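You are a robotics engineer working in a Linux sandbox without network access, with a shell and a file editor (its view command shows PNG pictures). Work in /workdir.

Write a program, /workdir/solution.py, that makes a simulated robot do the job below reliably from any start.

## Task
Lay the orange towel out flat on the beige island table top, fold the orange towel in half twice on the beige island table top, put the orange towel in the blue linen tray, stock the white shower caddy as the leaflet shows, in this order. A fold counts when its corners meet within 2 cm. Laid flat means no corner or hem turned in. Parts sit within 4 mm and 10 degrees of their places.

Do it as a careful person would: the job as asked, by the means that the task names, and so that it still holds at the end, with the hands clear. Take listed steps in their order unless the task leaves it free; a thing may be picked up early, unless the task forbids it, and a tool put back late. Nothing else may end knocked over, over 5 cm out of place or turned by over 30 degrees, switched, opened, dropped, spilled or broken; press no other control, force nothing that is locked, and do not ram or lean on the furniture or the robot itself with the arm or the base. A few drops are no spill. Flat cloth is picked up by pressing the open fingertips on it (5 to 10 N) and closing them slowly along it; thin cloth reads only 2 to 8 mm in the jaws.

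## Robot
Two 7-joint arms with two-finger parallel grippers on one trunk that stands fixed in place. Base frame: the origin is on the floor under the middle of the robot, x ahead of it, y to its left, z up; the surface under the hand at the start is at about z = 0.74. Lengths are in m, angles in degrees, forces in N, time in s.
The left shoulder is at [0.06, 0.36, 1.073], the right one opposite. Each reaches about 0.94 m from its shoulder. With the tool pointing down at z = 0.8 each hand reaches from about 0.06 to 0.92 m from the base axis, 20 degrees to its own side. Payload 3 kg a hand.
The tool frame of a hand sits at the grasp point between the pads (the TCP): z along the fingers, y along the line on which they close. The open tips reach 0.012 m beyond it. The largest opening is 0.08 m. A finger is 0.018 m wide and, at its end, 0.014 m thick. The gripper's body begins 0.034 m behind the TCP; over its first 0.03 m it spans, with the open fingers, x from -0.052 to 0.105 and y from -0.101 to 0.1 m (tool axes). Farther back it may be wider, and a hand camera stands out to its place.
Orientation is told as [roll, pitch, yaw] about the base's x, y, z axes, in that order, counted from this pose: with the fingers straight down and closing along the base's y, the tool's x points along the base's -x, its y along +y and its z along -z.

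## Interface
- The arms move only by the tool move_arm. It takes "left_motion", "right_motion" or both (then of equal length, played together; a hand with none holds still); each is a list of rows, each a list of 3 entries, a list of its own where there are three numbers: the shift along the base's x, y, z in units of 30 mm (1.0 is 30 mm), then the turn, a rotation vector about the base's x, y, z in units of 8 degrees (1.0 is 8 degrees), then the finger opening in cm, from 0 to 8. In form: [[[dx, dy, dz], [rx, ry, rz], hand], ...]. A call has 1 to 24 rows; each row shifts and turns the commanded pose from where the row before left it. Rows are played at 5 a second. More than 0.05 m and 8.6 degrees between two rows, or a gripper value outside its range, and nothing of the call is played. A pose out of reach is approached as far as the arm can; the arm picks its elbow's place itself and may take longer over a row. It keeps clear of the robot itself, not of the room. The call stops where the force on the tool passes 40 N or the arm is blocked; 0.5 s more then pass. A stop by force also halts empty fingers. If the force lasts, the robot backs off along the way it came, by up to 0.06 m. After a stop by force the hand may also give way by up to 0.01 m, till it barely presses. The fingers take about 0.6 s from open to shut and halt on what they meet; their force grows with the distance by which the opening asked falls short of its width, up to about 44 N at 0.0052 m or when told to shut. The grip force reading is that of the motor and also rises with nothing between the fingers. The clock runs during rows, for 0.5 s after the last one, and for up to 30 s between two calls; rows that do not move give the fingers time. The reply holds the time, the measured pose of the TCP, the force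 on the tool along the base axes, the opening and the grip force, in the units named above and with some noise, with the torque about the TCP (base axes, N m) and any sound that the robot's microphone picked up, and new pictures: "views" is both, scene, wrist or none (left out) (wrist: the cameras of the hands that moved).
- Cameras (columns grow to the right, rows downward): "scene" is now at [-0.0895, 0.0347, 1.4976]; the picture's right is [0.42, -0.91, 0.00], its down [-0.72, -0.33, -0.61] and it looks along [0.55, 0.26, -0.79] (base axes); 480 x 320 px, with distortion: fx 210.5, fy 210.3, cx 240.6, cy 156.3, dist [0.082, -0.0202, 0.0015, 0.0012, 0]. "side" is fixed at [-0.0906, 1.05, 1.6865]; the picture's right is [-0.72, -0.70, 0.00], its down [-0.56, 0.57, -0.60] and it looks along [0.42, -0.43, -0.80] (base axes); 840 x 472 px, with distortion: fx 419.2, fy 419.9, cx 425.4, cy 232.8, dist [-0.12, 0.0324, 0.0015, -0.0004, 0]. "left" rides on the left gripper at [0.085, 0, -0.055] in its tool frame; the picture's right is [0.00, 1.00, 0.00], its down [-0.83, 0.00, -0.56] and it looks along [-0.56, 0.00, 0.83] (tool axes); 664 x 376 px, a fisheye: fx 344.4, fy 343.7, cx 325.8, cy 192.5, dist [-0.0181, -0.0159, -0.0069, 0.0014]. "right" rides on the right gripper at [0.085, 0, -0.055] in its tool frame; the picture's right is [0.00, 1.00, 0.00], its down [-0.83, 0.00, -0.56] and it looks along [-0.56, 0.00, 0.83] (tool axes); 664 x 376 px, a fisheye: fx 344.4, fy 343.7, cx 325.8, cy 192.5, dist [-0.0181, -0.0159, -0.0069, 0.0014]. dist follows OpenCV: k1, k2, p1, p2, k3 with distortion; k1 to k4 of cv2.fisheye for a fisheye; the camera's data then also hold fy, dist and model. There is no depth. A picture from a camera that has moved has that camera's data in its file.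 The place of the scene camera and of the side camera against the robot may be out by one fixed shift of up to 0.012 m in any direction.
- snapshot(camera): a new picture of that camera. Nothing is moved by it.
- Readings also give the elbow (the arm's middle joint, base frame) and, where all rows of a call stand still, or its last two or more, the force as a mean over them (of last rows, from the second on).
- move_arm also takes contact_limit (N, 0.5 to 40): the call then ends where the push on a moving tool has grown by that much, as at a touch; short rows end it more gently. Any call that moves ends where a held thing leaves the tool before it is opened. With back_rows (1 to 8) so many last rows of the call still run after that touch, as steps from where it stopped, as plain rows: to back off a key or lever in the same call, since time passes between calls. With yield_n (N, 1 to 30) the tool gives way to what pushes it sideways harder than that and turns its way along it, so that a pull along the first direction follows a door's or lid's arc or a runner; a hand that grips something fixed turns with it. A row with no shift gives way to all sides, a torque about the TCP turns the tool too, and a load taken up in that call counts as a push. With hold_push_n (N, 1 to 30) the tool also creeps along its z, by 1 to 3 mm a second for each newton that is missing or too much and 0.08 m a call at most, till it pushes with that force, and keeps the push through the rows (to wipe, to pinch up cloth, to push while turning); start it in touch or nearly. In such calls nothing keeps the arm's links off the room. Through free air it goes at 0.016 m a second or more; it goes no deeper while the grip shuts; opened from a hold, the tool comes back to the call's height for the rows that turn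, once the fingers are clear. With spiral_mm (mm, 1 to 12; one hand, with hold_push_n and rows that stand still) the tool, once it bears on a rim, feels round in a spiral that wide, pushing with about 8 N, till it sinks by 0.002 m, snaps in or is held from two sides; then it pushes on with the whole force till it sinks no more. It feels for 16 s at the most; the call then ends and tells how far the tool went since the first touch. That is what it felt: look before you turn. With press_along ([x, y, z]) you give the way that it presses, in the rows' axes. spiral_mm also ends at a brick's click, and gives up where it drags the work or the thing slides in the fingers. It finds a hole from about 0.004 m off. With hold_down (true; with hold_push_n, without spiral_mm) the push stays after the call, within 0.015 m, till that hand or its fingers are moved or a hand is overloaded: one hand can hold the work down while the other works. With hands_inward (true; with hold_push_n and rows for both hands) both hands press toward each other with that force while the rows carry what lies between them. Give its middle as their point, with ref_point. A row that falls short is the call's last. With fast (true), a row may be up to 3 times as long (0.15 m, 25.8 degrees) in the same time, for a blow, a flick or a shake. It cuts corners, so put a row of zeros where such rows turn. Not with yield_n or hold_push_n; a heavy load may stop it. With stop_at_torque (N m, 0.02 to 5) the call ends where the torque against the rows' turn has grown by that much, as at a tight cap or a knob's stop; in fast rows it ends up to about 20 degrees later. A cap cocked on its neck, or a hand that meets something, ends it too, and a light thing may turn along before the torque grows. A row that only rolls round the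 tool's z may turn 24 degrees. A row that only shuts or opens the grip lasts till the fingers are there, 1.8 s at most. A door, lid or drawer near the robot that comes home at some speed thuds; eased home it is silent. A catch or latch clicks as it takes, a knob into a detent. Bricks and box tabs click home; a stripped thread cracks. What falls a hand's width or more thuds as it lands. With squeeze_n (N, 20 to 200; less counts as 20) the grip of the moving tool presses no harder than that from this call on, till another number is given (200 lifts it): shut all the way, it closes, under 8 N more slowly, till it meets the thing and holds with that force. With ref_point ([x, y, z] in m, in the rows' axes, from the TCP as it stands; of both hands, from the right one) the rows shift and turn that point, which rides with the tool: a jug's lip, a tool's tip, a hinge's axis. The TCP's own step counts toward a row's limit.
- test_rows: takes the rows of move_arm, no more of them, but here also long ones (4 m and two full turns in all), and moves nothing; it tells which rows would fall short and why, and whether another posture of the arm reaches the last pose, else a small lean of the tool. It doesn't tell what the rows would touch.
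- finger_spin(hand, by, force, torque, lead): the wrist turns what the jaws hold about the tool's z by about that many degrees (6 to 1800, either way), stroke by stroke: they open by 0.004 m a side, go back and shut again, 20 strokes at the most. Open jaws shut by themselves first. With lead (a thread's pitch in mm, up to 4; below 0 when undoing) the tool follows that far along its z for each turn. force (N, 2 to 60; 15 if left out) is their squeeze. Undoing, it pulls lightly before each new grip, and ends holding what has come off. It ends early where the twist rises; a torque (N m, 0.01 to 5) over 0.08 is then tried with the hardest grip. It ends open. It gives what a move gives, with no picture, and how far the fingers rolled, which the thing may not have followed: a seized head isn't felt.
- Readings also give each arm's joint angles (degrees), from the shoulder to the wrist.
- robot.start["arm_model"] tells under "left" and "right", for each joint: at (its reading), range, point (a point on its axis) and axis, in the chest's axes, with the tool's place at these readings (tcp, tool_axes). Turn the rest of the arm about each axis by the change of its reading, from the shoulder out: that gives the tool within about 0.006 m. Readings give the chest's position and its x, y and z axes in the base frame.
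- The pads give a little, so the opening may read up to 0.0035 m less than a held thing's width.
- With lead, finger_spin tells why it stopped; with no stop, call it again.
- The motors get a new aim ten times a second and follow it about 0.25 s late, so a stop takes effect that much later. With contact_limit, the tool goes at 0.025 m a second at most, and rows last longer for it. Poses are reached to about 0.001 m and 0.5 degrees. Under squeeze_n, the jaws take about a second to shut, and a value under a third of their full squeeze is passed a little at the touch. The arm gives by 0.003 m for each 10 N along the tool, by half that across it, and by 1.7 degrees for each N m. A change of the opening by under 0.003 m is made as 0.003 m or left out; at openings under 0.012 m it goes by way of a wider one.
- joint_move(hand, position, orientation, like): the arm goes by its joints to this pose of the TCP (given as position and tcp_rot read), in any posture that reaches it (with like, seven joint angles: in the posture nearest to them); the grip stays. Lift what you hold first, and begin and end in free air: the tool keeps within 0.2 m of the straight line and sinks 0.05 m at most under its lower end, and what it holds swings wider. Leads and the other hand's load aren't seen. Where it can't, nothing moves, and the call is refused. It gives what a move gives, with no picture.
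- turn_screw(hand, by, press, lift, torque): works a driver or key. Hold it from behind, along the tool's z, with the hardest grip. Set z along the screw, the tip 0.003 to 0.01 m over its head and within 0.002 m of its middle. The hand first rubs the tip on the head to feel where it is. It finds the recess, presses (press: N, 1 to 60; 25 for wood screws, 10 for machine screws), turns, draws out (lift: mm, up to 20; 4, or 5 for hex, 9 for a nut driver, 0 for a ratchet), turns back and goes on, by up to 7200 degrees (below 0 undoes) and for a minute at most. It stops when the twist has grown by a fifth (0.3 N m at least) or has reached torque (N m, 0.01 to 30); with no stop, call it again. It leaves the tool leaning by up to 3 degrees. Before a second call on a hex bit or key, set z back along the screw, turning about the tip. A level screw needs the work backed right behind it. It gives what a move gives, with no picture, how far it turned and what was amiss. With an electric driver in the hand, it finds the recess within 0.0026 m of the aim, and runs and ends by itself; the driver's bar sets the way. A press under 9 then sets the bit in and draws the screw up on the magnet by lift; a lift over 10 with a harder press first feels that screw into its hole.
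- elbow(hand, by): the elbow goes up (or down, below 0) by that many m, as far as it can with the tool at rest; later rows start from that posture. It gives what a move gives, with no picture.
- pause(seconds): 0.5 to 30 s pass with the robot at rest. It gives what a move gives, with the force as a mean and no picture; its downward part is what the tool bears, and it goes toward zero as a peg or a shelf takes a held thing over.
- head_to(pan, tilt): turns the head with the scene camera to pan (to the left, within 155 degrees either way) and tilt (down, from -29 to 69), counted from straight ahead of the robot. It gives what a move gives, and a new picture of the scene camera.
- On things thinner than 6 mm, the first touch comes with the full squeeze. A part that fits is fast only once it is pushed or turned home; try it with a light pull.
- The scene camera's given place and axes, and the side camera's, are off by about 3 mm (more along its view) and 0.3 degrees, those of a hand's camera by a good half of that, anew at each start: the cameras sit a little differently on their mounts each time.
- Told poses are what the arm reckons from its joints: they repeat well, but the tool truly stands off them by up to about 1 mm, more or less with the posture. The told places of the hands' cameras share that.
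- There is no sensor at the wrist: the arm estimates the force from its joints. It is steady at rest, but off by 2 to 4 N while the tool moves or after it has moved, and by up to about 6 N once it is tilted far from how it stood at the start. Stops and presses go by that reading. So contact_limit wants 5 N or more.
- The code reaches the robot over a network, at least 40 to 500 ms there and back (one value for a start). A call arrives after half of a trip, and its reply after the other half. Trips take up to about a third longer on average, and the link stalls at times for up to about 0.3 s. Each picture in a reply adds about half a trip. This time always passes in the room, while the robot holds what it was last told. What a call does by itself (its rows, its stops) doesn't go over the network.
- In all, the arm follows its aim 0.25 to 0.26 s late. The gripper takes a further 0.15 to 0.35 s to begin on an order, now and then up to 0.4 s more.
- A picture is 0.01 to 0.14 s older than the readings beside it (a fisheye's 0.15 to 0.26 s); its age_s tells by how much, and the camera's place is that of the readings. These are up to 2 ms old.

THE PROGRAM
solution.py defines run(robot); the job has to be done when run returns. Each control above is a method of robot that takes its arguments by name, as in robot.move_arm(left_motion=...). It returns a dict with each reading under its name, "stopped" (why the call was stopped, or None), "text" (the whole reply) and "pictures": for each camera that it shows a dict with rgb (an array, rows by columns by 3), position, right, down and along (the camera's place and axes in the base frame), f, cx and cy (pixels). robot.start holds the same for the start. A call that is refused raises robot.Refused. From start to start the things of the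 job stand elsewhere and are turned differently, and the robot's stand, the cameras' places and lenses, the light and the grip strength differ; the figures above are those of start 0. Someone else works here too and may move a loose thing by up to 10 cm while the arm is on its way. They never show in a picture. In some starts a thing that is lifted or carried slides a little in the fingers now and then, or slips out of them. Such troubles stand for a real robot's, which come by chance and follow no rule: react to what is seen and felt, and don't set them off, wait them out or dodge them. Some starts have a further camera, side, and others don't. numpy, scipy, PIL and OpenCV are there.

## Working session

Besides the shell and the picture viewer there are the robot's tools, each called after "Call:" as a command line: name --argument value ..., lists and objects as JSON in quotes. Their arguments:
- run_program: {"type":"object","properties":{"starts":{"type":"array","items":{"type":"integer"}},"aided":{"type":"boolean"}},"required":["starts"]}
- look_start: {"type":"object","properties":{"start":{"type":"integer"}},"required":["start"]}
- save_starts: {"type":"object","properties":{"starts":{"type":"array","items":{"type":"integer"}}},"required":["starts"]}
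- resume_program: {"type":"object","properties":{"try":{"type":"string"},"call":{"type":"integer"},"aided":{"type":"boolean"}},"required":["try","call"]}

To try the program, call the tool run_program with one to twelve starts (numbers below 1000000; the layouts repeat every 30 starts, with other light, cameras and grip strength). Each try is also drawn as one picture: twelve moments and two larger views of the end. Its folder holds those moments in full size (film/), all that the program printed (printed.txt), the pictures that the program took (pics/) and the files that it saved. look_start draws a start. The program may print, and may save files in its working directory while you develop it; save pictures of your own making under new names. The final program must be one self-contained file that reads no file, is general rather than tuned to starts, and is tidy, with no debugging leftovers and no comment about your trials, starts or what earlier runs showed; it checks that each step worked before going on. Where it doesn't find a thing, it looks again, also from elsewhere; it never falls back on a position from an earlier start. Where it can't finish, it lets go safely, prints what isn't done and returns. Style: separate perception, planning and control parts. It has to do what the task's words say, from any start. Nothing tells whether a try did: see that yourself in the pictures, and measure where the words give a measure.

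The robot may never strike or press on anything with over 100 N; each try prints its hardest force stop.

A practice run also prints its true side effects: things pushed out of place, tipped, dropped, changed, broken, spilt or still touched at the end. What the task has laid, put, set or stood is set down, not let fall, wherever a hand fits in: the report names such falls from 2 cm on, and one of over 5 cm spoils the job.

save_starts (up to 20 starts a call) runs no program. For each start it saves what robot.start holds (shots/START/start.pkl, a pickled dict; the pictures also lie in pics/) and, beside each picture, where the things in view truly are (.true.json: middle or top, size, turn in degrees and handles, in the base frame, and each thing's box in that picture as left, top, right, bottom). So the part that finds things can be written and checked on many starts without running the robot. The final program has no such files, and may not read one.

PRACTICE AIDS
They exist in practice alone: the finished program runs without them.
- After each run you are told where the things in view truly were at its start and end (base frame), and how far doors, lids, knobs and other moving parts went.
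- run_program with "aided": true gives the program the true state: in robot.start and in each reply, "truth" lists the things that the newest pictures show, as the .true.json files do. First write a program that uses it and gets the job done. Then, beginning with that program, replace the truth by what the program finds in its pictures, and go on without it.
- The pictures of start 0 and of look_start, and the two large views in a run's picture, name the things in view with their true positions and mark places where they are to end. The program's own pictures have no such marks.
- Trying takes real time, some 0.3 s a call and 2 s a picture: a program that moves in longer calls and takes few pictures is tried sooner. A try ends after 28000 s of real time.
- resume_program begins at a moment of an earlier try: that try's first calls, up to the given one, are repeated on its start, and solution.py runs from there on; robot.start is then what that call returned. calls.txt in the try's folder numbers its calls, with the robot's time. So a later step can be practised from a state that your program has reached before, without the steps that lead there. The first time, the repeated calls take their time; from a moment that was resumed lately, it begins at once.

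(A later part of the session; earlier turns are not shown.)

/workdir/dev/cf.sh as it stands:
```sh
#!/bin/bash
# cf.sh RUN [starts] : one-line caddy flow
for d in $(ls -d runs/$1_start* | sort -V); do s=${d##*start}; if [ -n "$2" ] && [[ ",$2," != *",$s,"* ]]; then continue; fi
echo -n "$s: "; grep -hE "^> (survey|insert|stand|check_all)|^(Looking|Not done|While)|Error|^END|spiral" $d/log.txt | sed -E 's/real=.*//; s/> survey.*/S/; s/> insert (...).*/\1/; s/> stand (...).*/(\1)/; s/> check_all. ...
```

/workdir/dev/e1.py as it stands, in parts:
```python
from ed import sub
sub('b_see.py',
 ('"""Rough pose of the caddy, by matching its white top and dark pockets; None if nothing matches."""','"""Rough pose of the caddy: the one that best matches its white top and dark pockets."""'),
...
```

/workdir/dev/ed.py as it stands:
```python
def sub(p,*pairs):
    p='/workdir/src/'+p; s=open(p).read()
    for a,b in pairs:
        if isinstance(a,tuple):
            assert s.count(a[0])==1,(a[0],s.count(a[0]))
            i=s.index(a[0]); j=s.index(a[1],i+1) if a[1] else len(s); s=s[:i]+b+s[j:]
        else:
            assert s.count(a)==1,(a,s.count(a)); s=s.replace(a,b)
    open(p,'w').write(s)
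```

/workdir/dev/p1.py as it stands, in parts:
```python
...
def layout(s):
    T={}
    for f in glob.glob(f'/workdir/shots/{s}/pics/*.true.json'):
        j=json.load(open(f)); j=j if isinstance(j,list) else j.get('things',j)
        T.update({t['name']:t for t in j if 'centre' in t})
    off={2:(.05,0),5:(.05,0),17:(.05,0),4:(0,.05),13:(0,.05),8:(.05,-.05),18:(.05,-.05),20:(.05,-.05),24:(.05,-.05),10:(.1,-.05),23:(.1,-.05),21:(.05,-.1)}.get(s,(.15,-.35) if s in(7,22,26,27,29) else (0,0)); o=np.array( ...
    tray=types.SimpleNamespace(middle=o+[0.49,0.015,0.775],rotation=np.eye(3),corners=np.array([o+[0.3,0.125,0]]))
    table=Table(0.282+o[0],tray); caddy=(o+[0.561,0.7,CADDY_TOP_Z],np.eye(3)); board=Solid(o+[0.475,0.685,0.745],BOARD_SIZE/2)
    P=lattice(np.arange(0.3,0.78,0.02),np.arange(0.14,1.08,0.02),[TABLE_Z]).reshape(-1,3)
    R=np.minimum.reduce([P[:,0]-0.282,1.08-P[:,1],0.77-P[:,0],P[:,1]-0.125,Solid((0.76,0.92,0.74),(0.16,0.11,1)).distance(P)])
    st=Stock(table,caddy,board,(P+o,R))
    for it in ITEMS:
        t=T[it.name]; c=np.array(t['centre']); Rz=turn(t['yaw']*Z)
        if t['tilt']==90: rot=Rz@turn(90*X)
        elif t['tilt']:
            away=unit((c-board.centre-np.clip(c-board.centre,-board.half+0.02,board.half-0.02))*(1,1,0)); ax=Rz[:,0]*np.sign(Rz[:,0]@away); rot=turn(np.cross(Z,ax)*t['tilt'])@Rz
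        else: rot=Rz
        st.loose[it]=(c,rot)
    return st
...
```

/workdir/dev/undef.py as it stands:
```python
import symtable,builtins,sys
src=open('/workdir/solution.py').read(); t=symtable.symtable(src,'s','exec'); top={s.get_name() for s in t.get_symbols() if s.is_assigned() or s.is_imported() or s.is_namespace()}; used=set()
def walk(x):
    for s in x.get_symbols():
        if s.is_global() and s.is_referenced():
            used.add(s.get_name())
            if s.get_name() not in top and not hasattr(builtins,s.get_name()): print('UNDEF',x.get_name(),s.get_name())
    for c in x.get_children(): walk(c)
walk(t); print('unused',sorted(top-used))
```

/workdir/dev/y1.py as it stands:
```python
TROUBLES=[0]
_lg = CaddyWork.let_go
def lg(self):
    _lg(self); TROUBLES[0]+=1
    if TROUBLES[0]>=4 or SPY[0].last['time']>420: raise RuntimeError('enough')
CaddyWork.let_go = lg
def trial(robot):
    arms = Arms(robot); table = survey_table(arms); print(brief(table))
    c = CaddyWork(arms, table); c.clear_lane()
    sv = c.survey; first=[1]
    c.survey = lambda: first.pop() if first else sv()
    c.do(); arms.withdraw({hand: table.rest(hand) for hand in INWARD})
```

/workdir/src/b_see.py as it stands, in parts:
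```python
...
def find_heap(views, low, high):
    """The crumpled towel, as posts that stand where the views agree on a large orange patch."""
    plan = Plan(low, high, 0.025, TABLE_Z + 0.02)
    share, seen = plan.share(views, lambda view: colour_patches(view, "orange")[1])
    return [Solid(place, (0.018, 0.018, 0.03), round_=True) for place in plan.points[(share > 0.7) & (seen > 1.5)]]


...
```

View /workdir/tmp/a.png

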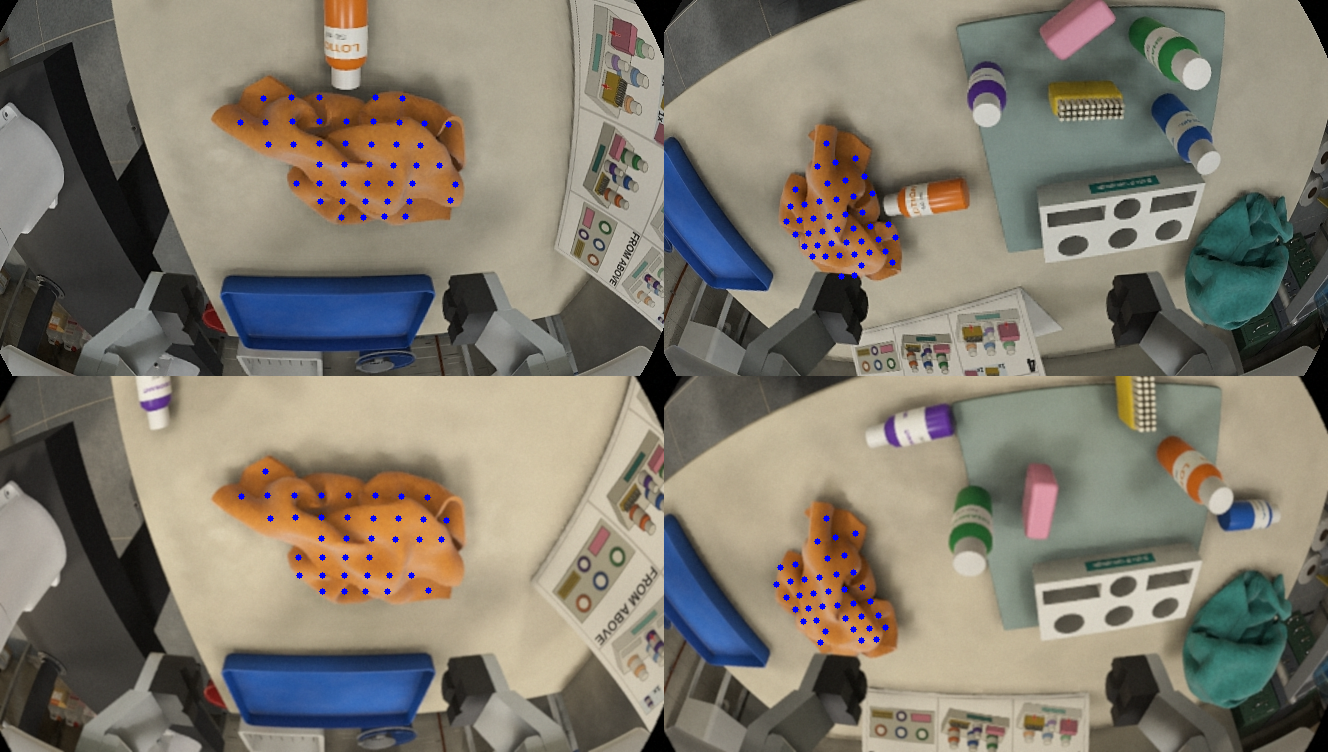

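```bash
cd /workdir/dev; python - <<'E'
from ed import sub
sub('b_see.py',("(0.018, 0.018, 0.03), round_=True) for place","(0.018, 0.018, 0.042), round_=True) for place"))
E
sed -i 's/Stock(table,caddy,board,(P+o,R))/Stock(table,caddy,board,[],(P+o,R))/' p1.py
sed -i 's/>=4 or/>=6 or/; s/>420/>480/' y1.py; cd ..; ./mk.sh y1; python dev/undef.py
```

```text
2108 solution.py
unused ['START', 'rect', 'run', 'trial']
```

Call:
run_program --starts '[123,150,152,161,163,167,169,173,174,177,178,179]' --aided true

```text
start 123: the program ran to its end; ended at 473 s after 314 calls; force stops 0; side effects: none; picture: runs/043_start123/film.png
truly, at the start (base frame, m): orange towel middle [0.525, 0.354, 0.763], its own corners [[0.516, 0.32, 0.742], [0.643, 0.255, 0.752], [0.636, 0.3, 0.773], [0.398, 0.368, 0.743]], 24% lying open; beige island table top top [0.674, 0.485, 0.74], turned -90.0 degrees; blue linen tray top [0.49, 0.015, 0.744], turned -90.0 degrees; green shampoo bottle middle [0.351, 0.721, 0.797], turned -75.0 degrees; blue shower gel bottle middle [0.431, 0.747, 0.797], turned -24.0 degrees; orange lotion bottle middle [0.503, 0.479, 0.758], turned -178.0 degrees; purple deodorant bottle middle [0.376, 0.573, 0.787], turned -136.0 degrees; pink soap bar middle [0.332, 0.651, 0.773], turned -56.0 degrees; yellow nail brush middle [0.402, 0.656, 0.773], turned -95.0 degrees; blue linen tray middle [0.49, 0.015, 0.757], turned -90.0 degrees; shower stock board middle [0.475, 0.685, 0.745], turned -90.0 degrees; white shower caddy middle [0.561, 0.7, 0.767], turned -90.0 degrees
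truly, at the end (base frame, m): orange towel middle [0.525, 0.354, 0.763], its own corners [[0.516, 0.32, 0.742], [0.643, 0.255, 0.752], [0.636, 0.3, 0.773], [0.398, 0.368, 0.743]], 24% lying open; beige island table top top [0.674, 0.485, 0.74], turned -90.0 degrees; blue linen tray top [0.49, 0.015, 0.744], turned -90.0 degrees; green shampoo bottle middle [0.584, 0.763, 0.803], turned -76.0 degrees; blue shower gel bottle middle [0.584, 0.7, 0.803], turned -29.0 degrees; orange lotion bottle middle [0.583, 0.639, 0.803], turned -55.0 degrees; purple deodorant bottle middle [0.535, 0.7, 0.793], turned -134.0 degrees; pink soap bar middle [0.533, 0.758, 0.779], turned -90.0 degrees; yellow nail brush middle [0.387, 0.658, 0.76], turned -83.0 degrees; white shower caddy middle [0.561, 0.7, 0.767], turned -90.0 degrees; shower stock board middle [0.475, 0.685, 0.745], turned -90.0 degrees; blue linen tray middle [0.49, 0.015, 0.757], turned -90.0 degrees; teal work t-shirt middle [0.711, 0.944, 0.786], its own corners (two of the hem, then the upper outer ends) [[0.754, 1.042, 0.742], [0.735, 1.01, 0.741], [0.671, 1.04, 0.77], [0.686, 1.04, 0.744]], the middle of its top edge [0.689, 0.885, 0.819], 12% lying open
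truly, parts that move: bathroom cleaner trigger turns from 0 (shut) to 20 (open) degrees: -0 at the start, -0 to -0 on the way, -0 at the end

start 150: the program ran to its end; ended at 397 s after 249 calls; force stops 0; side effects: none; picture: runs/043_start150/film.png
truly, at the start (base frame, m): orange towel middle [0.525, 0.354, 0.763], its own corners [[0.516, 0.32, 0.742], [0.643, 0.255, 0.752], [0.636, 0.3, 0.773], [0.398, 0.368, 0.743]], 24% lying open; beige island table top top [0.674, 0.485, 0.74], turned -90.0 degrees; blue linen tray top [0.49, 0.015, 0.744], turned -90.0 degrees; green shampoo bottle middle [0.498, 0.566, 0.797], turned -45.0 degrees; blue shower gel bottle middle [0.416, 0.884, 0.757], turned -179.0 degrees; orange lotion bottle middle [0.384, 0.648, 0.797], turned -7.0 degrees; purple deodorant bottle middle [0.331, 0.735, 0.787], turned 111.0 degrees; pink soap bar middle [0.354, 0.837, 0.769], turned -70.0 degrees; yellow nail brush middle [0.326, 0.61, 0.773], turned -104.0 degrees; blue linen tray middle [0.49, 0.015, 0.757], turned -90.0 degrees; shower stock board middle [0.475, 0.685, 0.745], turned -90.0 degrees; white shower caddy middle [0.561, 0.7, 0.767], turned -90.0 degrees
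truly, at the end (base frame, m): orange towel middle [0.525, 0.354, 0.763], its own corners [[0.516, 0.32, 0.742], [0.643, 0.255, 0.752], [0.636, 0.3, 0.773], [0.398, 0.368, 0.743]], 24% lying open; beige island table top top [0.674, 0.485, 0.74], turned -90.0 degrees; blue linen tray top [0.49, 0.015, 0.744], turned -90.0 degrees; green shampoo bottle middle [0.584, 0.763, 0.803], turned -42.0 degrees; blue shower gel bottle middle [0.583, 0.7, 0.803], turned 146.0 degrees; orange lotion bottle middle [0.584, 0.638, 0.803], turned -6.0 degrees; purple deodorant bottle middle [0.533, 0.699, 0.793], turned 115.0 degrees; pink soap bar middle [0.533, 0.758, 0.779], turned 90.0 degrees; yellow nail brush middle [0.535, 0.641, 0.779], turned 90.0 degrees; blue linen tray middle [0.49, 0.015, 0.757], turned -90.0 degrees; shower stock board middle [0.475, 0.685, 0.745], turned -90.0 degrees; white shower caddy middle [0.561, 0.7, 0.767], turned -90.0 degrees
truly, parts that move: bathroom cleaner trigger turns from 0 (shut) to 20 (open) degrees: -0 at the start, -0 to -0 on the way, -0 at the end

start 152: the program ran to its end; ended at 383 s after 267 calls; force stops 0; side effects: none; picture: runs/043_start152/film.png
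truly, at the start (base frame, m): orange towel middle [0.575, 0.355, 0.763], its own corners [[0.566, 0.32, 0.742], [0.693, 0.256, 0.752], [0.685, 0.3, 0.773], [0.448, 0.368, 0.743]], 24% lying open; beige island table top top [0.724, 0.485, 0.74], turned -90.0 degrees; blue linen tray top [0.54, 0.015, 0.744], turned -90.0 degrees; green shampoo bottle middle [0.527, 0.485, 0.757], turned -3.0 degrees; blue shower gel bottle middle [0.456, 0.769, 0.797], turned 116.0 degrees; orange lotion bottle middle [0.52, 0.767, 0.797], turned -173.0 degrees; purple deodorant bottle middle [0.399, 0.695, 0.787], turned -162.0 degrees; pink soap bar middle [0.362, 0.787, 0.77], turned -149.0 degrees; yellow nail brush middle [0.452, 0.641, 0.773], turned -172.0 degrees; blue linen tray middle [0.54, 0.015, 0.757], turned -90.0 degrees; shower stock board middle [0.525, 0.685, 0.745], turned -90.0 degrees; white shower caddy middle [0.611, 0.7, 0.767], turned -90.0 degrees
truly, at the end (base frame, m): orange towel middle [0.575, 0.355, 0.763], its own corners [[0.566, 0.32, 0.742], [0.693, 0.256, 0.752], [0.685, 0.3, 0.773], [0.448, 0.368, 0.743]], 24% lying open; beige island table top top [0.724, 0.485, 0.74], turned -90.0 degrees; blue linen tray top [0.54, 0.015, 0.744], turned -90.0 degrees; green shampoo bottle middle [0.634, 0.761, 0.803], turned -25.0 degrees; blue shower gel bottle middle [0.633, 0.701, 0.803], turned 121.0 degrees; orange lotion bottle middle [0.634, 0.638, 0.803], turned -172.0 degrees; purple deodorant bottle middle [0.584, 0.701, 0.793], turned -161.0 degrees; pink soap bar middle [0.583, 0.758, 0.779], turned -90.0 degrees; yellow nail brush middle [0.583, 0.642, 0.779], turned 90.0 degrees; blue linen tray middle [0.54, 0.015, 0.757], turned -90.0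 degrees; shower stock board middle [0.525, 0.685, 0.745], turned -90.0 degrees; white shower caddy middle [0.611, 0.7, 0.767], turned -90.0 degrees

start 161: the program ran to its end; ended at 379 s after 249 calls; force stops 0; side effects: none; picture: runs/043_start161/film.png
truly, at the start (base frame, m): orange towel middle [0.525, 0.354, 0.763], its own corners [[0.516, 0.32, 0.742], [0.643, 0.255, 0.752], [0.636, 0.3, 0.773], [0.398, 0.368, 0.743]], 24% lying open; beige island table top top [0.674, 0.485, 0.74], turned -90.0 degrees; blue linen tray top [0.49, 0.015, 0.744], turned -90.0 degrees; green shampoo bottle middle [0.539, 0.497, 0.758], turned 2.0 degrees; blue shower gel bottle middle [0.45, 0.634, 0.797], turned -125.0 degrees; orange lotion bottle middle [0.336, 0.642, 0.797], turned 137.0 degrees; purple deodorant bottle middle [0.421, 0.721, 0.787], turned 135.0 degrees; pink soap bar middle [0.33, 0.567, 0.773], turned 155.0 degrees; yellow nail brush middle [0.488, 0.79, 0.773], turned -92.0 degrees; blue linen tray middle [0.49, 0.015, 0.757], turned -90.0 degrees; shower stock board middle [0.475, 0.685, 0.745], turned -90.0 degrees; white shower caddy middle [0.561, 0.7, 0.767], turned -90.0 degrees
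truly, at the end (base frame, m): orange towel middle [0.525, 0.354, 0.763], its own corners [[0.516, 0.32, 0.742], [0.643, 0.255, 0.752], [0.636, 0.3, 0.773], [0.398, 0.368, 0.743]], 24% lying open; beige island table top top [0.674, 0.485, 0.74], turned -90.0 degrees; blue linen tray top [0.49, 0.015, 0.744], turned -90.0 degrees; green shampoo bottle middle [0.584, 0.762, 0.803], turned -18.0 degrees; blue shower gel bottle middle [0.584, 0.7, 0.803], turned -122.0 degrees; orange lotion bottle middle [0.583, 0.638, 0.803], turned 135.0 degrees; purple deodorant bottle middle [0.534, 0.701, 0.793], turned 132.0 degrees; pink soap bar middle [0.535, 0.759, 0.779], turned -90.0 degrees; yellow nail brush middle [0.533, 0.642, 0.779], turned 90.0 degrees; blue linen tray middle [0.49, 0.015, 0.757], turned -90.0 degrees; shower stock board middle [0.475, 0.685, 0.745], turned -90.0 degrees; white shower caddy middle [0.561, 0.7, 0.767], turned -90.0 degrees

start 163: the program ran to its end; ended at 518 s after 254 calls; force stops 0; side effects: none; picture: runs/043_start163/film.png
truly, at the start (base frame, m): orange towel middle [0.525, 0.404, 0.763], its own corners [[0.516, 0.37, 0.742], [0.643, 0.305, 0.752], [0.636, 0.35, 0.773], [0.398, 0.418, 0.743]], 24% lying open; beige island table top top [0.674, 0.535, 0.74], turned -90.0 degrees; blue linen tray top [0.49, 0.065, 0.744], turned -90.0 degrees; green shampoo bottle middle [0.38, 0.793, 0.797], turned 38.0 degrees; blue shower gel bottle middle [0.402, 0.856, 0.797], turned -54.0 degrees; orange lotion bottle middle [0.432, 0.663, 0.797], turned 37.0 degrees; purple deodorant bottle middle [0.425, 0.564, 0.755], turned 8.0 degrees; pink soap bar middle [0.507, 0.613, 0.773], turned -29.0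 degrees; yellow nail brush middle [0.345, 0.717, 0.773], turned 58.0 degrees; blue linen tray middle [0.49, 0.065, 0.757], turned -90.0 degrees
truly, at the end (base frame, m): orange towel middle [0.525, 0.404, 0.763], its own corners [[0.516, 0.37, 0.742], [0.643, 0.305, 0.752], [0.636, 0.35, 0.773], [0.398, 0.418, 0.743]], 24% lying open; beige island table top top [0.674, 0.535, 0.74], turned -90.0 degrees; blue linen tray top [0.49, 0.065, 0.744], turned -90.0 degrees; green shampoo bottle middle [0.584, 0.812, 0.803], turned 42.0 degrees; blue shower gel bottle middle [0.583, 0.751, 0.803], turned -50.0 degrees; orange lotion bottle middle [0.585, 0.688, 0.803], turned 36.0 degrees; purple deodorant bottle middle [0.351, 0.937, 0.755], turned -22.0 degrees; pink soap bar middle [0.512, 0.539, 0.763], turned -30.0 degrees; yellow nail brush middle [0.345, 0.717, 0.773], turned 58.0 degrees; white shower caddy middle [0.561, 0.75, 0.767], turned -90.0 degrees; shower stock board middle [0.475, 0.735, 0.745], turned -90.0 degrees; blue linen tray middle [0.49, 0.065, 0.757], turned -90.0 degrees; teal work t-shirt middle [0.711, 0.994, 0.786], its own corners (two of the hem, then the upper outer ends) [[0.754, 1.092, 0.742], [0.735, 1.06, 0.741], [0.671, 1.09, 0.77], [0.686, 1.09, 0.744]], the middle of its top edge [0.689, 0.935, 0.819], 12% lying open; caddy leaflet middle [0.889, 0.576, 0.873], turned -84.0 degrees

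start 167: the program ran to its end; ended at 88 s after 74 calls; force stops 0; side effects: none; picture: runs/043_start167/film.png
truly, at the start (base frame, m): orange towel middle [0.575, 0.355, 0.763], its own corners [[0.566, 0.32, 0.742], [0.693, 0.256, 0.752], [0.685, 0.3, 0.773], [0.448, 0.368, 0.743]], 24% lying open; beige island table top top [0.724, 0.485, 0.74], turned -90.0 degrees; blue linen tray top [0.54, 0.015, 0.744], turned -90.0 degrees; green shampoo bottle middle [0.491, 0.639, 0.797], turned 99.0 degrees; blue shower gel bottle middle [0.479, 0.882, 0.758], turned 2.0 degrees; orange lotion bottle middle [0.508, 0.726, 0.797], turned 114.0 degrees; purple deodorant bottle middle [0.402, 0.517, 0.755], turned -178.0 degrees; pink soap bar middle [0.42, 0.786, 0.773], turned -10.0 degrees; yellow nail brush middle [0.397, 0.693, 0.773], turned -67.0 degrees; blue linen tray middle [0.54, 0.015, 0.757], turned -90.0 degrees
truly, at the end (base frame, m): orange towel middle [0.575, 0.355, 0.763], its own corners [[0.566, 0.32, 0.742], [0.693, 0.256, 0.752], [0.685, 0.3, 0.773], [0.448, 0.368, 0.743]], 24% lying open; beige island table top top [0.724, 0.485, 0.74], turned -90.0 degrees; blue linen tray top [0.54, 0.015, 0.744], turned -90.0 degrees; green shampoo bottle middle [0.491, 0.639, 0.797], turned 99.0 degrees; blue shower gel bottle middle [0.479, 0.882, 0.758], turned 2.0 degrees; orange lotion bottle middle [0.508, 0.726, 0.797], turned 114.0 degrees; purple deodorant bottle middle [0.482, 0.572, 0.765], turned -160.0 degrees; pink soap bar middle [0.42, 0.786, 0.773], turned -10.0 degrees; yellow nail brush middle [0.397, 0.693, 0.773], turned -67.0 degrees; shower stock board middle [0.525, 0.685, 0.745], turned -90.0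 degrees; white shower caddy middle [0.611, 0.7, 0.767], turned -90.0 degrees; blue linen tray middle [0.54, 0.015, 0.757], turned -90.0 degrees

start 169: the program ran to its end; ended at 1042 s after 589 calls; force stops 0; side effects: none; picture: runs/043_start169/film.png
truly, at the start (base frame, m): orange towel middle [0.525, 0.355, 0.763], its own corners [[0.516, 0.32, 0.742], [0.643, 0.256, 0.752], [0.635, 0.3, 0.773], [0.398, 0.368, 0.743]], 24% lying open; beige island table top top [0.674, 0.485, 0.74], turned -90.0 degrees; blue linen tray top [0.49, 0.015, 0.744], turned -90.0 degrees; green shampoo bottle middle [0.475, 0.614, 0.797], turned -62.0 degrees; blue shower gel bottle middle [0.463, 0.886, 0.757], turned 0.0 degrees; orange lotion bottle middle [0.344, 0.76, 0.797], turned -110.0 degrees; purple deodorant bottle middle [0.495, 0.518, 0.755], turned -180.0 degrees; pink soap bar middle [0.384, 0.591, 0.773], turned -101.0 degrees; yellow nail brush middle [0.306, 0.6, 0.769], turned 3.0 degrees; shower stock board middle [0.475, 0.685, 0.745], turned -90.0 degrees; blue linen tray middle [0.49, 0.015, 0.757], turned -90.0 degrees; white shower caddy middle [0.561, 0.7, 0.767], turned -90.0 degrees
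truly, at the end (base frame, m): orange towel middle [0.525, 0.355, 0.763], its own corners [[0.516, 0.32, 0.742], [0.643, 0.256, 0.752], [0.635, 0.3, 0.773], [0.398, 0.368, 0.743]], 24% lying open; beige island table top top [0.674, 0.485, 0.74], turned -90.0 degrees; blue linen tray top [0.49, 0.015, 0.744], turned -90.0 degrees; green shampoo bottle middle [0.582, 0.763, 0.803], turned -61.0 degrees; blue shower gel bottle middle [0.581, 0.701, 0.803], turned -79.0 degrees; orange lotion bottle middle [0.581, 0.637, 0.803], turned -115.0 degrees; purple deodorant bottle middle [0.495, 0.518, 0.755], turned -180.0 degrees; pink soap bar middle [0.572, 0.493, 0.763], turned -102.0 degrees; yellow nail brush middle [0.306, 0.6, 0.769], turned 3.0 degrees; white shower caddy middle [0.559, 0.7, 0.767], turned -90.0 degrees; shower stock board middle [0.475, 0.685, 0.745], turned -90.0 degrees; blue linen tray middle [0.49, 0.015, 0.757], turned -90.0 degrees; caddy leaflet middle [0.905, 0.377, 0.873], turned -93.0 degrees

start 173: the program ran to its end; ended at 494 s after 327 calls; force stops 0; side effects: none; picture: runs/043_start173/film.png
truly, at the start (base frame, m): orange towel middle [0.625, 0.305, 0.763], its own corners [[0.616, 0.27, 0.742], [0.743, 0.206, 0.752], [0.735, 0.25, 0.773], [0.498, 0.318, 0.743]], 24% lying open; beige island table top top [0.774, 0.435, 0.74], turned -90.0 degrees; blue linen tray top [0.59, -0.035, 0.744], turned -90.0 degrees; green shampoo bottle middle [0.444, 0.447, 0.758], turned 0.0 degrees; blue shower gel bottle middle [0.55, 0.696, 0.797], turned 58.0 degrees; orange lotion bottle middle [0.455, 0.684, 0.797], turned -27.0 degrees; purple deodorant bottle middle [0.452, 0.62, 0.787], turned -118.0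 degrees; pink soap bar middle [0.518, 0.795, 0.751], turned 7.0 degrees; yellow nail brush middle [0.437, 0.753, 0.773], turned 157.0 degrees; blue linen tray middle [0.59, -0.035, 0.757], turned -90.0 degrees; shower stock board middle [0.575, 0.635, 0.745], turned -90.0 degrees; white shower caddy middle [0.661, 0.65, 0.767], turned -90.0 degrees
truly, at the end (base frame, m): orange towel middle [0.625, 0.305, 0.763], its own corners [[0.616, 0.27, 0.742], [0.743, 0.206, 0.752], [0.735, 0.25, 0.773], [0.498, 0.318, 0.743]], 24% lying open; beige island table top top [0.774, 0.435, 0.74], turned -90.0 degrees; blue linen tray top [0.59, -0.035, 0.744], turned -90.0 degrees; green shampoo bottle middle [0.684, 0.712, 0.803], turned 105.0 degrees; blue shower gel bottle middle [0.683, 0.651, 0.803], turned 64.0 degrees; orange lotion bottle middle [0.683, 0.588, 0.803], turned -33.0 degrees; purple deodorant bottle middle [0.633, 0.65, 0.793], turned -113.0 degrees; pink soap bar middle [0.634, 0.707, 0.779], turned -90.0 degrees; yellow nail brush middle [0.633, 0.592, 0.779], turned 90.0 degrees; blue linen tray middle [0.59, -0.035, 0.757], turned -90.0 degrees; shower stock board middle [0.575, 0.635, 0.745], turned -90.0 degrees; white shower caddy middle [0.661, 0.65, 0.767], turned -90.0 degrees

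start 174: the program ran to its end; ended at 403 s after 229 calls; force stops 0; side effects: none; picture: runs/043_start174/film.png
truly, at the start (base frame, m): orange towel middle [0.575, 0.304, 0.763], its own corners [[0.566, 0.27, 0.742], [0.693, 0.205, 0.752], [0.686, 0.25, 0.773], [0.448, 0.318, 0.743]], 24% lying open; beige island table top top [0.724, 0.435, 0.74], turned -90.0 degrees; blue linen tray top [0.54, -0.035, 0.744], turned -90.0 degrees; green shampoo bottle middle [0.488, 0.64, 0.797], turned 103.0 degrees; blue shower gel bottle middle [0.512, 0.435, 0.758], turned -3.0 degrees; orange lotion bottle middle [0.427, 0.699, 0.797], turned 20.0 degrees; purple deodorant bottle middle [0.434, 0.519, 0.787], turned 11.0 degrees; pink soap bar middle [0.409, 0.764, 0.773], turned 176.0 degrees; yellow nail brush middle [0.409, 0.599, 0.773], turned 153.0 degrees; blue linen tray middle [0.54, -0.035, 0.757], turned -90.0 degrees; shower stock board middle [0.525, 0.635, 0.745], turned -90.0 degrees
truly, at the end (base frame, m): orange towel middle [0.575, 0.304, 0.763], its own corners [[0.566, 0.27, 0.742], [0.693, 0.205, 0.752], [0.686, 0.25, 0.773], [0.448, 0.318, 0.743]], 24% lying open; beige island table top top [0.724, 0.435, 0.74], turned -90.0 degrees; blue linen tray top [0.54, -0.035, 0.744], turned -90.0 degrees; green shampoo bottle middle [0.634, 0.713, 0.803], turned 106.0 degrees; blue shower gel bottle middle [0.633, 0.65, 0.803], turned -14.0 degrees; orange lotion bottle middle [0.634, 0.588, 0.803], turned 19.0 degrees; purple deodorant bottle middle [0.584, 0.651, 0.793], turned 4.0 degrees; pink soap bar middle [0.584, 0.708, 0.779], turned -90.0 degrees; yellow nail brush middle [0.584, 0.592, 0.779], turned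 90.0 degrees; blue linen tray middle [0.54, -0.035, 0.757], turned -90.0 degrees; shower stock board middle [0.525, 0.635, 0.745], turned -90.0 degrees; white shower caddy middle [0.611, 0.65, 0.767], turned -90.0 degrees

start 177: the program ran to its end; ended at 298 s after 211 calls; force stops 0; side effects: none; picture: runs/043_start177/film.png
truly, at the start (base frame, m): orange towel middle [0.675, 0.005, 0.763], its own corners [[0.666, -0.03, 0.742], [0.793, -0.094, 0.752], [0.786, -0.05, 0.773], [0.548, 0.018, 0.743]], 24% lying open; beige island table top top [0.824, 0.135, 0.74], turned -90.0 degrees; blue linen tray top [0.64, -0.335, 0.744], turned -90.0 degrees; green shampoo bottle middle [0.62, 0.229, 0.797], turned -59.0 degrees; blue shower gel bottle middle [0.565, 0.411, 0.797], turned -61.0 degrees; orange lotion bottle middle [0.596, 0.311, 0.797], turned 179.0 degrees; purple deodorant bottle middle [0.504, 0.21, 0.787], turned 96.0 degrees; pink soap bar middle [0.622, 0.488, 0.769], turned 65.0 degrees; yellow nail brush middle [0.437, 0.312, 0.75], turned 53.0 degrees; shower stock board middle [0.625, 0.335, 0.745], turned -90.0 degrees; white shower caddy middle [0.711, 0.35, 0.767], turned -90.0 degrees; blue linen tray middle [0.64, -0.335, 0.757], turned -90.0 degrees
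truly, at the end (base frame, m): orange towel middle [0.675, 0.005, 0.763], its own corners [[0.666, -0.03, 0.742], [0.793, -0.094, 0.752], [0.786, -0.05, 0.773], [0.548, 0.018, 0.743]], 24% lying open; beige island table top top [0.824, 0.135, 0.74], turned -90.0 degrees; blue linen tray top [0.64, -0.335, 0.744], turned -90.0 degrees; green shampoo bottle middle [0.734, 0.412, 0.803], turned -53.0 degrees; blue shower gel bottle middle [0.733, 0.351, 0.803], turned -61.0 degrees; orange lotion bottle middle [0.734, 0.289, 0.803], turned 176.0 degrees; purple deodorant bottle middle [0.683, 0.351, 0.793], turned 123.0 degrees; pink soap bar middle [0.683, 0.409, 0.779], turned -90.0 degrees; yellow nail brush middle [0.683, 0.293, 0.779], turned 89.0 degrees; blue linen tray middle [0.64, -0.335, 0.757], turned -90.0 degrees; shower stock board middle [0.625, 0.335, 0.745], turned -90.0 degrees; white shower caddy middle [0.711, 0.35, 0.767], turned -90.0 degrees

start 178: the program ran to its end; ended at 325 s after 221 calls; force stops 0; side effects: none; picture: runs/043_start178/film.png
truly, at the start (base frame, m): orange towel middle [0.525, 0.354, 0.763], its own corners [[0.516, 0.32, 0.742], [0.643, 0.255, 0.752], [0.636, 0.3, 0.773], [0.398, 0.368, 0.743]], 24% lying open; beige island table top top [0.674, 0.485, 0.74], turned -90.0 degrees; blue linen tray top [0.49, 0.015, 0.744], turned -90.0 degrees; green shampoo bottle middle [0.471, 0.567, 0.797], turned 38.0 degrees; blue shower gel bottle middle [0.476, 0.771, 0.797], turned 171.0 degrees; orange lotion bottle middle [0.412, 0.67, 0.797], turned 135.0 degrees; purple deodorant bottle middle [0.395, 0.511, 0.755], turned -177.0 degrees; pink soap bar middle [0.38, 0.806, 0.773],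 turned 174.0 degrees; yellow nail brush middle [0.309, 0.732, 0.77], turned 6.0 degrees; blue linen tray middle [0.49, 0.015, 0.757], turned -90.0 degrees; shower stock board middle [0.475, 0.685, 0.745], turned -90.0 degrees; white shower caddy middle [0.561, 0.7, 0.767], turned -90.0 degrees
truly, at the end (base frame, m): orange towel middle [0.525, 0.354, 0.763], its own corners [[0.516, 0.32, 0.742], [0.643, 0.255, 0.752], [0.636, 0.3, 0.773], [0.398, 0.368, 0.743]], 24% lying open; beige island table top top [0.674, 0.485, 0.74], turned -90.0 degrees; blue linen tray top [0.49, 0.015, 0.744], turned -90.0 degrees; green shampoo bottle middle [0.584, 0.762, 0.803], turned 31.0 degrees; blue shower gel bottle middle [0.585, 0.701, 0.803], turned 171.0 degrees; orange lotion bottle middle [0.585, 0.638, 0.803], turned 138.0 degrees; purple deodorant bottle middle [0.535, 0.7, 0.793], turned -141.0 degrees; pink soap bar middle [0.534, 0.759, 0.779], turned 89.0 degrees; yellow nail brush middle [0.533, 0.642, 0.779], turned -90.0 degrees; shower stock board middle [0.475, 0.685, 0.745], turned -90.0 degrees; blue linen tray middle [0.49, 0.015, 0.757], turned -90.0 degrees; white shower caddy middle [0.561, 0.7, 0.767], turned -90.0 degrees

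start 179: the program ran to its end; ended at 485 s after 330 calls; force stops 0; side effects: none; picture: runs/043_start179/film.png
truly, at the start (base frame, m): orange towel middle [0.675, 0.005, 0.763], its own corners [[0.666, -0.03, 0.742], [0.793, -0.094, 0.752], [0.786, -0.05, 0.773], [0.548, 0.018, 0.743]], 24% lying open; beige island table top top [0.824, 0.135, 0.74], turned -90.0 degrees; blue linen tray top [0.64, -0.335, 0.744], turned -90.0 degrees; green shampoo bottle middle [0.571, 0.209, 0.797], turned 139.0 degrees; blue shower gel bottle middle [0.632, 0.22, 0.797], turned 169.0 degrees; orange lotion bottle middle [0.566, 0.339, 0.797], turned 54.0 degrees; purple deodorant bottle middle [0.62, 0.298, 0.787], turned 8.0 degrees; pink soap bar middle [0.548, 0.451, 0.773], turned -99.0 degrees; yellow nail brush middle [0.439, 0.277, 0.75], turned -87.0 degrees; shower stock board middle [0.625, 0.335, 0.745], turned -90.0 degrees; white shower caddy middle [0.711, 0.35, 0.767], turned -90.0 degrees; blue linen tray middle [0.64, -0.335, 0.757], turned -90.0 degrees; teal work t-shirt middle [0.861, 0.594, 0.786], its own corners (two of the hem, then the upper outer ends) [[0.904, 0.693, 0.742], [0.885, 0.661, 0.741], [0.821, 0.691, 0.77], [0.835, 0.69, 0.744]], the middle of its top edge [0.839, 0.535, 0.819], 12% lying open
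truly, at the end (base frame, m): orange towel middle [0.675, 0.005, 0.763], its own corners [[0.666, -0.03, 0.742], [0.793, -0.094, 0.752], [0.786, -0.05, 0.773], [0.548, 0.018, 0.743]], 24% lying open; beige island table top top [0.824, 0.135, 0.74], turned -90.0 degrees; blue linen tray top [0.64, -0.335, 0.744], turned -90.0 degrees; green shampoo bottle middle [0.733, 0.413, 0.803], turned 140.0 degrees; blue shower gel bottle middle [0.733, 0.351, 0.803], turned 165.0 degrees; orange lotion bottle middle [0.733, 0.288, 0.803], turned 53.0 degrees; purple deodorant bottle middle [0.684, 0.351, 0.793], turned 25.0 degrees; pink soap bar middle [0.684, 0.408, 0.779], turned -90.0 degrees; yellow nail brush middle [0.683, 0.292, 0.791], turned -90.0 degrees; white shower caddy middle [0.711, 0.35, 0.767], turned -90.0 degrees; shower stock board middle [0.625, 0.335, 0.745], turned -90.0 degrees; blue linen tray middle [0.64, -0.335, 0.757], turned -90.0 degrees; teal work t-shirt middle [0.861, 0.594, 0.786], its own corners (two of the hem, then the upper outer ends) [[0.904, 0.693, 0.742], [0.885, 0.661, 0.741], [0.821, 0.691, 0.77], [0.835, 0.69, 0.744]], the middle of its top edge [0.839, 0.535, 0.819], 12% lying open
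truly, parts that move: bathroom cleaner trigger turns from 0 (shut) to 20 (open) degrees: -0 at the start, -0 to -0 on the way, -0 at the end
```

```bash
cd /workdir; dev/cf.sh 043; cat dev/v.sh dev/lg.sh
```

```text
123: S (ora) S gre [the left hand lost what it held] S blu ora pur pin [the left hand lost what it held] S [the hand has no room to take the item] S [the hand has no room to take the item] S [the hand has no room to take the item] S [the hand has no room to take the item]     if TROUBLES[0]>=6 or SPY[0].last['time']>480: raise RuntimeError('enough') RuntimeError: enough END 473.0  
150: S gre blu ora pur pin ~spiral [the fingers did not close on the pink soap bar] S (pin) pin yel ~spiral S END 397.3  
152: S (gre) S [the left hand lost what it held] S (gre) gre blu ora pur pin ~spiral yel ~spiral S END 382.5  
161: S (gre) S (gre) gre blu ora pur pin ~spiral (yel) yel S END 379.0  
163: S (pin) (pur) S gre blu ora (pin) [the hand has no room to take the item] S [the hand has no room to take the item] S [the hand has no room to take the item] S [the hand has no room to take the item] S [the hand has no room to take the item]     if TROUBLES[0]>=6 or SPY[0].last['time']>480: raise RuntimeError('enough') RuntimeError: enough END 518.2  
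167: S [the left hand fell short of its goal] While setting an item down: the left hand fell short of its goal S [the left hand fell short of its goal] While setting an item down: the left hand fell short of its goal S [the left hand fell short of its goal] While setting an item down: the left hand fell short of its goal S [the left hand fell short of its goal] While setting an item down: the left hand fell short of its goal S [the left hand fell short of its goal] While setting an item down: the left hand fell short of its goal S [the left hand fell short of its goal]     if TROUBLES[0]>=6 or SPY[0].last['time']>480: raise RuntimeError('enough') RuntimeError: enough END 88.0  
169: S gre [the purple deodorant bottle is no longer where it was] S [the purple deodorant bottle is no longer where it was] S [the purple deodorant bottle is no longer where it was] S [the purple deodorant bottle is no longer where it was] S blu ~spiral ora (pin) (pin) (pin) (pin) (pin) (pin) (pin) (pin) (pin) (pin) (pin) (pin) (pin) (pin) (pin) (pin) (pin) (pin) (pin) (pin) (pin) (pin) (pin) END 1042.1  
173: S (gre) S (gre) gre blu ora pur (pin) pin ~spiral pin ~spiral [the pink soap bar is not where it was] S (pin) pin yel S END 493.5  
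174: S (blu) S gre (blu) blu ora pur pin ~spiral yel S END 403.3  
177: S gre blu ora pur pin (yel) (yel) yel S END 298.0  
178: S (pur) S gre blu ora pur pin ~spiral yel ~spiral S END 324.8  
179: S gre blu ora pur pin (yel) (yel) yel ~spiral S [the hand has no room to take the item] S [the hand has no room to take the item] S [the hand has no room to take the item] S [the hand has no room to take the item] S [the hand has no room to take the item] S [the hand has no room to take the item]     if TROUBLES[0]>=6 or SPY[0].last['time']>480: raise RuntimeError('enough') RuntimeError: enough END 485.0  
#!/bin/bash
# v.sh RUN START from-regex nlines [width] [skip]
grep -vE "snap|[<>] (look|check_scene|is_above|go_over|in_reach|check_caddy|release|mark_seated|transfer)|^< approach|^> pick|^> set_down" runs/$1_start$2/log.txt | sed 's/real=.*//; s/ cpu=.*//; s/, /,/g' | awk -v p="$3" -v k="${6:-1}" '$0~p{c++} c>=k' | head -$4 | cut -c1-${5:-190}
#!/bin/bash
# lg.sh RUN starts pattern width
for s in ${2//,/ }; do echo "== $s"; grep -hE "$3|Error" runs/$1_start$s/log.txt | sed 's/real=.*//' | cut -c1-${4:-150}; done
```

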